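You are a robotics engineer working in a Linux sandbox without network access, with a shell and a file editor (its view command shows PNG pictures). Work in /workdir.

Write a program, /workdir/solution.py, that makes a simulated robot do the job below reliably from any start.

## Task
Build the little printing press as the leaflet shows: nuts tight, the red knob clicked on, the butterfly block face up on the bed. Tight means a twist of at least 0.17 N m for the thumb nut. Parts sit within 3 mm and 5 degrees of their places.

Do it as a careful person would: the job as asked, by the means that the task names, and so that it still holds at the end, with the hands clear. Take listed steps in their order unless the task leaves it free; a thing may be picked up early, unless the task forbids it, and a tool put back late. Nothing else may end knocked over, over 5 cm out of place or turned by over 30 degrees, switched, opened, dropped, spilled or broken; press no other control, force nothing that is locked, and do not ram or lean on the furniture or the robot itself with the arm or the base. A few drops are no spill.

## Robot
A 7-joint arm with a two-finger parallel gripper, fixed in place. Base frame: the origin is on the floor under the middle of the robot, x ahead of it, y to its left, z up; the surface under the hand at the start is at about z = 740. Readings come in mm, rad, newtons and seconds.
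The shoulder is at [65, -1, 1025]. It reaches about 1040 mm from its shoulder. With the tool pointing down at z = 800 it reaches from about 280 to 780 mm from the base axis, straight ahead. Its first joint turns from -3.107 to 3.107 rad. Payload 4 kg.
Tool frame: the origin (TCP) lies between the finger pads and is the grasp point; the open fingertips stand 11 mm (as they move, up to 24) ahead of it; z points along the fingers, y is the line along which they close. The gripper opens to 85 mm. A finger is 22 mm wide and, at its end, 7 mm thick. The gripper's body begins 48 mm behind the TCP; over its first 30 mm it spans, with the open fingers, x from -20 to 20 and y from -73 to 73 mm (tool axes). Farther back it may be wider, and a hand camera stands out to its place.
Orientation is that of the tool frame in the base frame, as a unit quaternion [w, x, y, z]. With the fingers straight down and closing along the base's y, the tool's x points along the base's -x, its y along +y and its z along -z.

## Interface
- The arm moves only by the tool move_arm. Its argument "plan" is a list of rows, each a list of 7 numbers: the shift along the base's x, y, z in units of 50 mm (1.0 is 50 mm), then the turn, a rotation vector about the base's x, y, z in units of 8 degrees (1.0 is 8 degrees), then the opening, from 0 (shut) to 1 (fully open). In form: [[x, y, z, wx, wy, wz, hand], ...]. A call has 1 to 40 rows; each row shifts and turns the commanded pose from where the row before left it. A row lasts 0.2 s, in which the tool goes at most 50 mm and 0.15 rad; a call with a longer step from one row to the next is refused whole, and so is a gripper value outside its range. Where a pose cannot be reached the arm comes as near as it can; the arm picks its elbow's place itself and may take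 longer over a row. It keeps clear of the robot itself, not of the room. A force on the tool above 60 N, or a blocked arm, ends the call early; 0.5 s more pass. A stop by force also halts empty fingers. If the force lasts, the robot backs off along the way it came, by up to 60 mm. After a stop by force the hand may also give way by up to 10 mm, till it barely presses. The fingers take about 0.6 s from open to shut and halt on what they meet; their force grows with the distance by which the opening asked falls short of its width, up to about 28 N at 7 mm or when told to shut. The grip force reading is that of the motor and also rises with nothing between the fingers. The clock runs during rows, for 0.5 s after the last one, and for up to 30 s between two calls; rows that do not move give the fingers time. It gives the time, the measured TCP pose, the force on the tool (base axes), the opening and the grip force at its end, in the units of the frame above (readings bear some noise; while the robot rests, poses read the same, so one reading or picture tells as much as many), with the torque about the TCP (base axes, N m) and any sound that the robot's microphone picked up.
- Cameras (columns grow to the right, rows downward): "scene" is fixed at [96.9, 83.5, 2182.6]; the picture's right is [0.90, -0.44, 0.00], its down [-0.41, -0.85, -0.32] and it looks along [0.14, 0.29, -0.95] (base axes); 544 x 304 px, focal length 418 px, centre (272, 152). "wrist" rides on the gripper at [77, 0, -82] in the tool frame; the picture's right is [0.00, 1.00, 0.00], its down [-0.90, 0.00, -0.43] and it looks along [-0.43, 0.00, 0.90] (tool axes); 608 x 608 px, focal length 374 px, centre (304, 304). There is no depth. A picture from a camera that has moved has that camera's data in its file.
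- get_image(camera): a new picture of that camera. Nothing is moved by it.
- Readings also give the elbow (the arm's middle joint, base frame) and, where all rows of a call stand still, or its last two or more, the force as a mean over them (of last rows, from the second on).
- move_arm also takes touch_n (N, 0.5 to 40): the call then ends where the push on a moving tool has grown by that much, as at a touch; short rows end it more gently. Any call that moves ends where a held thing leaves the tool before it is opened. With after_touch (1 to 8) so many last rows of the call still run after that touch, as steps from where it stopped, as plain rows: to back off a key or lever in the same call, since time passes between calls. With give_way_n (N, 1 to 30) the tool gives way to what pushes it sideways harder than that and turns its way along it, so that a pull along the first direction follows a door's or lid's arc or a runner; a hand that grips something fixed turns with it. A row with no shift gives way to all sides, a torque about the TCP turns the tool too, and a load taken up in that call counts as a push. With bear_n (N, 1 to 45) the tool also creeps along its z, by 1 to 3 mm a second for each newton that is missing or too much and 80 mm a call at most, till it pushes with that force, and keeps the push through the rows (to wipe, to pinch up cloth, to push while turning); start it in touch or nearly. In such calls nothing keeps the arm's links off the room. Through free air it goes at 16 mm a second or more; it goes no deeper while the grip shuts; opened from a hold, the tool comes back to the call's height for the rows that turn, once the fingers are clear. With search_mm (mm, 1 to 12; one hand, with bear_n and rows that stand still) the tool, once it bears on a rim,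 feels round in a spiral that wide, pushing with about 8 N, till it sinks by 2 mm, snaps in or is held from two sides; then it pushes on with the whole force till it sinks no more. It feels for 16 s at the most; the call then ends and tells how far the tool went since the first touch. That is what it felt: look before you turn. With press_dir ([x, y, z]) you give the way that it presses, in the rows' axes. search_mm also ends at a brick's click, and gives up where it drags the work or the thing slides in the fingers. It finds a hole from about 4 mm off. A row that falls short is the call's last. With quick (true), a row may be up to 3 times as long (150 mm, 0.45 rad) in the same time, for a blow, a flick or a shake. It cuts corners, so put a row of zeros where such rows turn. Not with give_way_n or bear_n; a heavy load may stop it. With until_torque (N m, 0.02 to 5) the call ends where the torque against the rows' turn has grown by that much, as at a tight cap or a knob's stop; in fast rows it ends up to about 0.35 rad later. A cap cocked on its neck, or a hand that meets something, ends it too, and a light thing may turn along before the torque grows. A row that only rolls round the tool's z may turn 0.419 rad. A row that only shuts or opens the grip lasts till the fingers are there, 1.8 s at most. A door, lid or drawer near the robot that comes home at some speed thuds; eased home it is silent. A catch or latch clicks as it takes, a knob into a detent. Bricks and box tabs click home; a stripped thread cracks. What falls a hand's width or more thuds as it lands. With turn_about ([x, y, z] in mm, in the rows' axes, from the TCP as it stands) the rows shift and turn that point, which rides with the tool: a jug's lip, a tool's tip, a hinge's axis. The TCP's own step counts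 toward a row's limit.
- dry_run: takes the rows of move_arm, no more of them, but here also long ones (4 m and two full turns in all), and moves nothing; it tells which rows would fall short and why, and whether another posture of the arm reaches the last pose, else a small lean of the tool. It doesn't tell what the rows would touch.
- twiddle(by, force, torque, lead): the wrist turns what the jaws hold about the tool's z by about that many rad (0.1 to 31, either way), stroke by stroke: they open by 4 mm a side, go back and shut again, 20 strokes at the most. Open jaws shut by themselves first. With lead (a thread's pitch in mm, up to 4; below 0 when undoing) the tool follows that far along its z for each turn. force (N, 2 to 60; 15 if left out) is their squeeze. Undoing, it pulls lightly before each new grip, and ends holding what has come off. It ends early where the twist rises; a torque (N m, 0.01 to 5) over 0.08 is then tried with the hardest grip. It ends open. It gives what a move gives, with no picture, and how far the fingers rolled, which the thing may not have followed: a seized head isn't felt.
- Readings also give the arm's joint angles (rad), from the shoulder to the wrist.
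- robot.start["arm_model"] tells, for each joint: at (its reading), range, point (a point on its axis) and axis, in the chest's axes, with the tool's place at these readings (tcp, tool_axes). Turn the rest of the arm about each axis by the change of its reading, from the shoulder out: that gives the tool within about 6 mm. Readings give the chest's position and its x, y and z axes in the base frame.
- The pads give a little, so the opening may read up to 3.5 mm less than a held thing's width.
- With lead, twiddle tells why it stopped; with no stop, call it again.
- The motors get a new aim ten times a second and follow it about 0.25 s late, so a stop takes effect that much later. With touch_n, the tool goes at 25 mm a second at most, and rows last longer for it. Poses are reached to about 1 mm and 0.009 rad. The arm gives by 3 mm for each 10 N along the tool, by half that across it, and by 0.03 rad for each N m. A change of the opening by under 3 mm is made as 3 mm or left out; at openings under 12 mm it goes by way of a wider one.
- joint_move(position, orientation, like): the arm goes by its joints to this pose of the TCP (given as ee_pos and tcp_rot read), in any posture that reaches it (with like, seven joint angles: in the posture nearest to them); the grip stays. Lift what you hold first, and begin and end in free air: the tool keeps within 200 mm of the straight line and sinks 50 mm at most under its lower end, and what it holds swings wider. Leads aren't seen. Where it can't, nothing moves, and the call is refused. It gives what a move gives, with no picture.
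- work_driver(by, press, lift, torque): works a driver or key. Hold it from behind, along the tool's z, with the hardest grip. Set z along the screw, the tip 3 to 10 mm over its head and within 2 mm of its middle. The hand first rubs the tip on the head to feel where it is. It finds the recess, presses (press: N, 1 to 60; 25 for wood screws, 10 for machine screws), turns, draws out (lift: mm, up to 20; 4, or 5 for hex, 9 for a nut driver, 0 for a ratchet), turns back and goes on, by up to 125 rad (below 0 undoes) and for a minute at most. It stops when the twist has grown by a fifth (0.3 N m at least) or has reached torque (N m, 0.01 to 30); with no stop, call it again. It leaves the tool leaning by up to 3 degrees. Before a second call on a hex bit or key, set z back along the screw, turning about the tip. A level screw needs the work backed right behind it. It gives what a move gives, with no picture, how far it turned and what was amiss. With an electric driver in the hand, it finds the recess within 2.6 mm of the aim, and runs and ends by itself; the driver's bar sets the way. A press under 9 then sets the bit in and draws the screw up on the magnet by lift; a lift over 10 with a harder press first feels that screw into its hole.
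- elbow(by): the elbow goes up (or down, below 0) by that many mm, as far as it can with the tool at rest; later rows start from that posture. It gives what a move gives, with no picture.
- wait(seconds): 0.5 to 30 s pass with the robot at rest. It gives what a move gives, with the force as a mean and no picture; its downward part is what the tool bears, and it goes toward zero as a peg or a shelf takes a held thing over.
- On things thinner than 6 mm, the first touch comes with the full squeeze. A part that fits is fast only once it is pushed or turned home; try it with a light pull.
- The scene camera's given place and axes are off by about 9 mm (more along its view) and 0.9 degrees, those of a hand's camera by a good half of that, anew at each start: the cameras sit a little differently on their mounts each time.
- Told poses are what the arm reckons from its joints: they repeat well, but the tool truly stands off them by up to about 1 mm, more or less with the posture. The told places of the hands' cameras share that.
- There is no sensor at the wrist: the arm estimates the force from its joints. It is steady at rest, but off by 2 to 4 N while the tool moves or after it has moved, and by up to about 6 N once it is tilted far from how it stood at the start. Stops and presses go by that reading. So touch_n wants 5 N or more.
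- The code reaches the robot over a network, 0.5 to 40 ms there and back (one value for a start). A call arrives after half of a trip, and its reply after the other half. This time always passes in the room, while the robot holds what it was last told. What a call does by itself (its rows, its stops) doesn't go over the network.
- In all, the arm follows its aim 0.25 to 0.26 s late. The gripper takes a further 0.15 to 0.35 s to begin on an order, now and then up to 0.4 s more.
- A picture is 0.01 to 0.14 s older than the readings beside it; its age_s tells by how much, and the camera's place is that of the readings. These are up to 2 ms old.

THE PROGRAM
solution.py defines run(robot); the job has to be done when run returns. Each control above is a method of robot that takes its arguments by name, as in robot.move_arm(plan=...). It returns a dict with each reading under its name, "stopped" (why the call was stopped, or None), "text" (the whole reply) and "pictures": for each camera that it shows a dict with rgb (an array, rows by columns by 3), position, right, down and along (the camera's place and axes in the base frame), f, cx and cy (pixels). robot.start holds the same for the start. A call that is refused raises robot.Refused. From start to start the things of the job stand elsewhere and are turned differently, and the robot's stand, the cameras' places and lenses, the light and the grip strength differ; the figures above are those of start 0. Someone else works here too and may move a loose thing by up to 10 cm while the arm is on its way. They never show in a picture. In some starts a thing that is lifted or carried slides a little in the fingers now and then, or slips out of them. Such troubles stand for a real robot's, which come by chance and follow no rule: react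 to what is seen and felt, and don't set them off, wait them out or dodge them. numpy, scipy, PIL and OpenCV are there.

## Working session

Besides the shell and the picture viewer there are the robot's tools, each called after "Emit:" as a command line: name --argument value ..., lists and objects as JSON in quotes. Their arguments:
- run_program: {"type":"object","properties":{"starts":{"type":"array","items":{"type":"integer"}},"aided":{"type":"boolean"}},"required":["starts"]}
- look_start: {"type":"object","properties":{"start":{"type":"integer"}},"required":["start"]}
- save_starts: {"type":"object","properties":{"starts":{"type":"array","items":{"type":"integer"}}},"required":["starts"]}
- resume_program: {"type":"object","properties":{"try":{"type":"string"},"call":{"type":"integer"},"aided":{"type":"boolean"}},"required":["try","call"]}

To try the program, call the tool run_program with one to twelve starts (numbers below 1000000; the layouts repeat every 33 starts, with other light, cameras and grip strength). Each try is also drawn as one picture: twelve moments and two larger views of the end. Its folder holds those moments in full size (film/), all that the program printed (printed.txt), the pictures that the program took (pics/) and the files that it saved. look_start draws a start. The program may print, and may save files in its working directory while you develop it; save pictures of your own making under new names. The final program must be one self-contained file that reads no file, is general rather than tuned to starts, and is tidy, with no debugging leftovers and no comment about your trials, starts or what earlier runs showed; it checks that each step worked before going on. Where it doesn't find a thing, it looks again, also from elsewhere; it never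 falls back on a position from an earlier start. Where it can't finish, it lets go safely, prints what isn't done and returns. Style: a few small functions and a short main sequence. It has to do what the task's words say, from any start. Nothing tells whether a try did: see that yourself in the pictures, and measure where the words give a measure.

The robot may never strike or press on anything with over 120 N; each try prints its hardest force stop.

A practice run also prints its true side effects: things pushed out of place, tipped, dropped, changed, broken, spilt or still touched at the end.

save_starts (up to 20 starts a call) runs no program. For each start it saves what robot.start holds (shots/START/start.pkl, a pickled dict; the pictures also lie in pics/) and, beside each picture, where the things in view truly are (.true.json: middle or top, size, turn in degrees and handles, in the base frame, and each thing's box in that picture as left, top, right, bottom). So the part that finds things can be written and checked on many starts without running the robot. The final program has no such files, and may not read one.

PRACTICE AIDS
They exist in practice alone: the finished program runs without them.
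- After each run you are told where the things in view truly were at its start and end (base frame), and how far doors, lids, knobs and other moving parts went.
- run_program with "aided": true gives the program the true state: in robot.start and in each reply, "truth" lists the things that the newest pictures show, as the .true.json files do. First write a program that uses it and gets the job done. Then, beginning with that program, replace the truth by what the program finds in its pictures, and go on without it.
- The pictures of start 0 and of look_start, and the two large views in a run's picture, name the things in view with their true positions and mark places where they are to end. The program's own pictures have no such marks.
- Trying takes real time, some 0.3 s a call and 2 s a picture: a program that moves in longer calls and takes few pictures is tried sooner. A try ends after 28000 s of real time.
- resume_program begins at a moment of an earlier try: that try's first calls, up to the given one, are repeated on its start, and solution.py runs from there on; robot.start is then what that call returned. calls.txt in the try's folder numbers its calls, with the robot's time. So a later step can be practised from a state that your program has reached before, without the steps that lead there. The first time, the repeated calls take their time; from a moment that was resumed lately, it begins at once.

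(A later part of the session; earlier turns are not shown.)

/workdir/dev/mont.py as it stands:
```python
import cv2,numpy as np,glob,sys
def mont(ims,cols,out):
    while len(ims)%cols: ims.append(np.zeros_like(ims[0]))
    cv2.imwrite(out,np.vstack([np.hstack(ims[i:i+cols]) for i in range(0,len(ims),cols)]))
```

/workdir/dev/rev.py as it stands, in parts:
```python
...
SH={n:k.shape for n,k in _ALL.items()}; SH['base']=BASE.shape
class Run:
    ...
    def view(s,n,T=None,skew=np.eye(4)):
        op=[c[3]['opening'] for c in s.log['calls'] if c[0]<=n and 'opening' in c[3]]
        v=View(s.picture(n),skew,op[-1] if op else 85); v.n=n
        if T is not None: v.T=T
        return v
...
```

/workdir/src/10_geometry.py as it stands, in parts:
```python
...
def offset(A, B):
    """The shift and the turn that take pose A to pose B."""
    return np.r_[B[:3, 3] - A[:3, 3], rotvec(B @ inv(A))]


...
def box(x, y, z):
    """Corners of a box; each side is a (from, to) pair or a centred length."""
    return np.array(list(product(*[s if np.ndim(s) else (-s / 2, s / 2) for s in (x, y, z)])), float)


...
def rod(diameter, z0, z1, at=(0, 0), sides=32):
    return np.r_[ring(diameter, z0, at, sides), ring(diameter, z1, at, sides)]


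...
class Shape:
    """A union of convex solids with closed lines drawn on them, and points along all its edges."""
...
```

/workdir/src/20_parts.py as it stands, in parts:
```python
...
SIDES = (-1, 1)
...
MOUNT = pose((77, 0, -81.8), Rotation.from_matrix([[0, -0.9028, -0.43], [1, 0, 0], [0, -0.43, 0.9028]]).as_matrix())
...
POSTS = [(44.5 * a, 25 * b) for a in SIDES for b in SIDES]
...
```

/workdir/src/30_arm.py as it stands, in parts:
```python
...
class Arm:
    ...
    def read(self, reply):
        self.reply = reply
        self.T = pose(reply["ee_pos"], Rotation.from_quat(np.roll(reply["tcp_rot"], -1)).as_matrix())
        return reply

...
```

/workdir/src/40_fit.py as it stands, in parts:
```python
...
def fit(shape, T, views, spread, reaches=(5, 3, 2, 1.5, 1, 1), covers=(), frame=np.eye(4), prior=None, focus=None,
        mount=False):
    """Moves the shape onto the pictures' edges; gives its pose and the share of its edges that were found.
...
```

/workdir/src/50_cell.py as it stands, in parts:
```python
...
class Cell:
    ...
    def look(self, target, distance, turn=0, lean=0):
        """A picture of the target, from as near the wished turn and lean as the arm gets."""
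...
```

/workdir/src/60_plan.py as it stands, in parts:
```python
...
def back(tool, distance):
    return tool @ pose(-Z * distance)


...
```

```bash
cd /workdir
cat > /tmp/v.py <<'E'
exec(open('/workdir/dev/rev.py').read())
import collections
for name in ['021_start103','021_start112','021_start118','021_start119','022_start101']:
    r=Run(name); out=collections.defaultdict(list); last=None
    for f in r.fits:
        if f[0]=='take': last=f
        if f[0]=='see_held' and last is not None:
            last=None
            n,Tc=f[5][0]; v=r.view(n,Tc)
            U,q=fit(SH[f[1]],f[2],[v],(5,2,5,.2,5,.2),(4,3,2,1.5,1,1),frame=v.tool)
            out[f[1]].append(offset(inv(v.tool)@f[2],inv(v.tool)@U)[[0,2,4]])
    print(name, offset(np.eye(4),r.log['states'][0]['skew']))
    for k,a in out.items(): print('   ',k,' '.join(str(np.round(x,1)) for x in a[:4]))
E
OMP_NUM_THREADS=1 python /tmp/v.py
```

```text
021_start103 [-6.57 -2.98 16.26  0.02 -0.1   0.05]
    side frame [ 0.7 -0.6  0.1] [ 0.4 -0.7  0. ]
    drive roller [ 0.5 -2.1  0.7]
    bed [ 0.1 -1.8  0. ]
    top roller [ 0.9 -1.3  1. ]
    bearing block [-0.  -0.7  0.5] [-0.3 -0.6  0.7]
    bridge bar [ 0.3 -1.3 -0.1] [ 0.3 -1.2  0.1]
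    thumb nut [-0.5 -0.9  0.2] [ 0.3 -1.3  0.6]
021_start112 [-0.75  4.64 -3.62  0.2   0.05  0.22]
    side frame [ 0.2 -0.3  0.3] [ 0.5 -0.1  0.6]
    drive roller [ 0.4 -1.8  0.7]
    bed [-0.1 -1.3  0.1]
    top roller [ 0.4 -1.7  1.1]
    bearing block [-1.3  1.3 -0.6] [-1.6  1.5 -0.9] [-1.1  1.2 -0.7]
    bridge bar [ 0.4 -0.5  0. ] [-0.1 -0.1  0.9] [-0.1 -0.5  1.8] [ 0.1 -0.5  0.6]
021_start118 [ 3.35 -0.24 -3.27 -0.15 -0.02 -0.14]
    side frame [-0.4 -0.4  0.2] [ 0.1 -0.3  0.3] [0.5 0.1 0.7]
    drive roller [ 0.3 -0.9  0.6]
    bed [ 0.8 -1.1  0.4]
    top roller [ 0.9 -1.4  0.8]
    bearing block [-1.7  1.2 -0.9] [-0.9 -0.4 -0.4] [-0.7  0.8 -0.7]
    bridge bar [ 0.6 -1.3  0.6] [ 0.3 -1.1  0.3] [-0.3  0.  -0.3] [ 0.8 -1.3  0.7]
    thumb nut [ 0.3 -1.2  0.3]
021_start119 [ 4.45  4.52 -4.63  0.37  0.39  0.2 ]
    side frame [-0.  -0.5  0.4] [ 0.4 -0.1  1.1]
    drive roller [ 0.7 -1.2  0.9]
    bed [ 0.1 -1.3  0.3]
    top roller [ 0.9 -0.9  1.1]
    bearing block [-2.2  1.4 -0.6] [-0.6  0.1 -0. ] [ 0.4 -1.6 -0.6] [-1.3  1.3 -0.4]
    bridge bar [-0.  -0.6  0.4] [ 0.3 -1.6  1. ] [ 0.3 -1.6  0.9] [ 0.2 -1.4  0.7]
    thumb nut [ 0.2 -0.9  0.4]
022_start101 [-1.95  2.04 -2.14  0.12  0.21  0.13]
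    side frame [-0.2 -0.2  0.4] [ 0.5 -0.3  0.3] [ 0.  -0.5  0.1]
    drive roller [ 0.5 -1.4  0.7]
    top roller [ 1.7 -2.5  1.1]
    bearing block [-1.5  1.7 -0.9] [-0.9  2.2  5.7] [-3.1  3.6 -1.2]
    thumb nut [ 0.4 -1.2  0.4]
```

```bash
cd /workdir && cat > /tmp/v.py <<'E'
exec(open('/workdir/dev/rev.py').read())
import collections
def model(dz,dw,top):
    return Shape([box(160+dw, 170+dw, (0, 15.7+dz))] + [rod(5.8, 15.7+dz, top, at, 16) for at in POSTS]
                          + [box(72+dw, ((59.5-dw/2) * s, (68.5+dw/2) * s), (15.7+dz, 56+dz)) for s in SIDES]
                          + [box((30.3 * a, (36+dw/2) * a), ((59.5-dw/2) * s, (68.5+dw/2) * s), (56+dz, 61+dz)) for a in SIDES for s in SIDES],
                          spacing=2.5)
M=[(0,0,129),(-1,0,128),(0,-.6,128.5),(-.5,-.5,128)]
for name in sys.argv[1:]:
  r=Run(name)
  for m in M:
    S=model(*m); st=r.log['states'][0]
    V=[r.view(n,skew=st['skew']) for n in r.ns[:17]]
    B,q=fit(S,st['base'],V,(20,20,.01,.01,.01,10),(3,2,1.5,1,1,1),mount=True); E=inv(V[0].told)@V[0].T
    out=collections.defaultdict(list); last=None; ex=[]
    for f in r.fits:
        if f[0]=='take': last=f
        if f[0]=='see_held' and last is not None and f[1] in('bridge bar','thumb nut','bed','side frame'):
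            n=last[5][0][0]; v=r.view(n,skew=E)
            T1,_=fit(SH[f[1]],last[3],[v],(3,3,.02,.02,.02,3)); d=offset(last[3],T1)
            n,Tc=f[5][0]; v=r.view(n,skew=E)
            U,q2=fit(SH[f[1]],f[2],[v],(5,2,5,.2,5,.2),(4,3,2,1.5,1,1),frame=v.tool)
            U0,q2=fit(SH[f[1]],f[2],[v],(5,2,.02,.2,.02,.2),(4,3,2,1.5,1,1),frame=v.tool)
            o=offset(inv(v.tool)@f[2],inv(v.tool)@U); o0=offset(inv(v.tool)@f[2],inv(v.tool)@U0)
            out[f[1]].append(np.r_[o[[2,4]],o0[0]-d[:3]@r.view(last[5][0][0]).tool[:3,0]])
        if f[0]=='see_held': last=None
    print(name[-3:],m,round(q,3),(offset(st['skew'],E)[:3]@MOUNT[:3,:3].T).round(2),offset(st['skew'],E)[3:].round(2),' '.join(f"{k[:5]}{np.mean(a,0).round(1)}" for k,a in out.items()),flush=True)
E
(OMP_NUM_THREADS=1 python /tmp/v.py 021_start103 021_start118 > /tmp/p0 & OMP_NUM_THREADS=1 python /tmp/v.py 021_start119 021_start112 >/tmp/p1; wait; cat /tmp/p0 /tmp/p1)
```

```text
103 (0, 0, 129) 0.658 [-0.   -0.    0.01] [0. 0. 0.] side [-0.6  0.1 -0. ] bed[-1.8  0.  -0.6] bridg[-1.2  0.  -0.3] thumb[-1.1  0.4 -1.1]
103 (-1, 0, 128) 0.663 [0.47 0.08 1.16] [-0.11 -0.02 -0.01] side [ 0.4 -0.   0.3] bed[-0.8 -0.1 -0.5] bridg[-0.2 -0.1 -0.1] thumb[-0.1  0.3 -0.6]
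103 (0, -0.6, 128.5) 0.679 [0.37 0.02 0.7 ] [-0.1  -0.01  0.01] side [-0.1 -0.   0.3] bed[-1.3 -0.1 -0.5] bridg[-0.7 -0.1 -0.2] thumb[-0.5  0.3 -0.8]
103 (-0.5, -0.5, 128) 0.683 [0.54 0.06 1.15] [-0.13 -0.01  0.  ] side [ 0.4 -0.   0.3] bed[-0.9 -0.1 -0.5] bridg[-0.3 -0.1 -0.1] thumb[-0.1  0.3 -0.6]
118 (0, 0, 129) 0.742 [-0.01 -0.01 -0.  ] [ 0.  0. -0.] side [-0.2  0.4 -0.3] bed[-1.1  0.4  0.1] bridg[-0.9  0.3 -0.2] thumb[-1.2  0.3 -0.6]
118 (-1, 0, 128) 0.75 [ 0.3  -0.02  1.12] [-0.08 -0.    0.  ] side [ 0.8  0.3 -0. ] bed[-0.1  0.4  0.6] bridg[0.1 0.2 0.1] thumb[-0.1  0.2 -0.3]
118 (0, -0.6, 128.5) 0.762 [ 0.18 -0.1   0.61] [-0.05  0.02  0.01] side [ 0.3  0.3 -0.1] bed[-0.6  0.4  0.4] bridg[-0.4  0.3 -0. ] thumb[-0.7  0.2 -0.4]
118 (-0.5, -0.5, 128) 0.769 [ 0.35 -0.09  1.09] [-0.09  0.02  0.01] side [ 0.8  0.3 -0. ] bed[-0.1  0.3  0.6] bridg[0.1 0.2 0.1] thumb[-0.2  0.2 -0.3]
119 (0, 0, 129) 0.756 [ 0.01 -0.01  0.  ] [-0.  0.  0.] side [-0.3  0.8 -0.5] bed[-1.3  0.3 -0.6] bridg[-1.3  0.8 -0.6] thumb[-0.9  0.4 -0.5]
119 (-1, 0, 128) 0.761 [ 0.65 -0.01  1.19] [-0.14 -0.    0.  ] side [ 0.7  0.6 -0.2] bed[-0.4  0.1 -0.4] bridg[-0.3  0.6 -0.2] thumb[ 0.1  0.3 -0.1]
119 (0, -0.6, 128.5) 0.768 [ 0.55 -0.    0.78] [-0.13  0.    0.01] side [ 0.3  0.6 -0.3] bed[-0.8  0.1 -0.4] bridg[-0.7  0.6 -0.4] thumb[-0.4  0.3 -0.2]
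119 (-0.5, -0.5, 128) 0.773 [0.74 0.03 1.3 ] [-0.18 -0.01 -0.  ] side [ 0.8  0.6 -0.2] bed[-0.4  0.  -0.4] bridg[-0.2  0.6 -0.2] thumb[ 0.1  0.2 -0.1]
112 (0, 0, 129) 0.769 [ 0. -0.  0.] [-0.  0. -0.] side [-0.2  0.4  0. ] bed[-1.3  0.1 -0.6] bridg[-0.5  0.9 -0.3]
112 (-1, 0, 128) 0.777 [ 0.34 -0.05  1.21] [-0.08  0.01 -0.  ] side [0.9 0.4 0.3] bed[-0.3  0.1 -0.6] bridg[ 0.6  0.9 -0. ]
112 (0, -0.6, 128.5) 0.784 [ 0.25 -0.1   0.72] [-0.07  0.02  0.02] side [0.4 0.4 0.2] bed[-0.7  0.1 -0.6] bridg[ 0.2  0.9 -0.1]
112 (-0.5, -0.5, 128) 0.791 [ 0.4  -0.1   1.22] [-0.11  0.02  0.01] side [0.9 0.3 0.3] bed[-0.3  0.  -0.5] bridg[ 0.6  0.8 -0. ]
```

```bash
cd /workdir && python - <<'E'
import pickle,glob,collections,re
c=collections.Counter()
for d in glob.glob('runs/02[12]*'):
    L=pickle.load(open(d+'/log.pkl','rb'))
    for n,name,k,r in L['calls']:
        if 'heard' in r.get('text',''): print(d[-8:],n,name,{a:b for a,b in r.items() if 'hear' in a},[l for l in r['text'].split('\n') if 'heard' in l])
        if 'out of reach' in r.get('text',''): print(d[-12:],n,[l[45:] for l in r['text'].split('\n') if 'out of reach' in l])
        if r.get('stopped'): c[re.sub(r'\d+','N',r['stopped'])]+=1
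print(c)
E
for s in runs/021*; do grep " base " $s/notes.txt | awk '{printf "%s ",$4}'; echo; done | cut -c1-260
```

```text
start119 283 move_arm {'heard': 'snap'} ['heard: snap']
start119 285 move_arm {'heard': 'pop'} ['heard: pop']
start103 362 move_arm {'heard': 'snap'} ['heard: snap']
start103 363 move_arm {'heard': 'pop'} ['heard: pop']
021_start103 321 ['n: row 5 (row 5: joint 6, 7 at its end (1 is at the shoulder); short by 3.0 mm and 0.017 rad)']
021_start103 322 ['n: row 1 (row 1: joint 6, 7 at its end (1 is at the shoulder); short by 13.0 mm and 0.0 rad)']
021_start103 323 ['n: row 1 (row 1: joint 6, 7 at its end (1 is at the shoulder); short by 24.0 mm and 0.0 rad)']
021_start103 324 ['n: row 1 (row 1: joint 6, 7 at its end (1 is at the shoulder); short by 13.0 mm and 0.0 rad)']
021_start119 438 ['n: row 7 (row 7: joint 6, 7 at its end (1 is at the shoulder); short by 9.0 mm and 0.14 rad)']
021_start119 439 ['n: row 1 (row 1: joint 6, 7 at its end (1 is at the shoulder); short by 13.0 mm and 0.0 rad)']
021_start119 440 ['n: row 1 (row 1: joint 6, 7 at its end (1 is at the shoulder); short by 24.0 mm and 0.0 rad)']
021_start119 441 ['n: row 1 (row 1: joint 6, 7 at its end (1 is at the shoulder); short by 13.0 mm and 0.0 rad)']
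021_start118 409 ['n: row 7 (row 7: joint 6, 7 at its end (1 is at the shoulder); short by 6.0 mm and 0.122 rad)']
021_start118 410 ['n: row 1 (row 1: joint 6, 7 at its end (1 is at the shoulder); short by 13.0 mm and 0.0 rad)']
021_start118 411 ['n: row 1 (row 1: joint 6, 7 at its end (1 is at the shoulder); short by 24.0 mm and 0.0 rad)']
021_start118 412 ['n: row 1 (row 1: joint 6, 7 at its end (1 is at the shoulder); short by 12.0 mm and 0.0 rad)']
Counter({"stopped in row N: the force on the tool changed by as much as was asked; the commanded pose now lies on the row's line, as far along as the tool got": 144, 'stopped in row N: it sank and bears again, or is held from two sides; the commanded pose is now the measured one': 14, 'the twist at the wrist rose to the torque asked for': 3})
0.79 0.74 
0.62 0.64 0.66 0.66 0.65 0.64 0.68 0.65 0.68 0.67 0.69 0.66 0.61 0.68 0.65 0.64 0.65 0.61 0.5 0.59 0.66 0.57 0.5 0.6 0.61 0.61 0.63 0.64 0.71 0.67 0.56 0.65 

0.75 0.77 0.78 0.72 0.79 0.74 0.79 0.75 0.75 0.76 0.77 0.78 0.78 0.73 
0.73 0.76 0.79 0.71 0.77 0.72 0.69 0.69 0.71 0.75 0.75 0.74 0.73 0.79 0.74 0.76 0.71 0.71 0.74 0.71 0.71 0.7 0.74 0.75 0.72 0.72 0.75 
0.73 0.75 0.82 0.81 0.72 0.74 0.71 0.79 0.65 0.75 0.75 0.75 0.74 0.78 0.73 0.78 0.76 0.74 0.77 0.75 0.73 0.71 0.83 0.74 0.6 0.74 0.73 0.75 0.8 0.62 0.74 0.74 0.71 0.74 0.73 0.69 0.76 
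```

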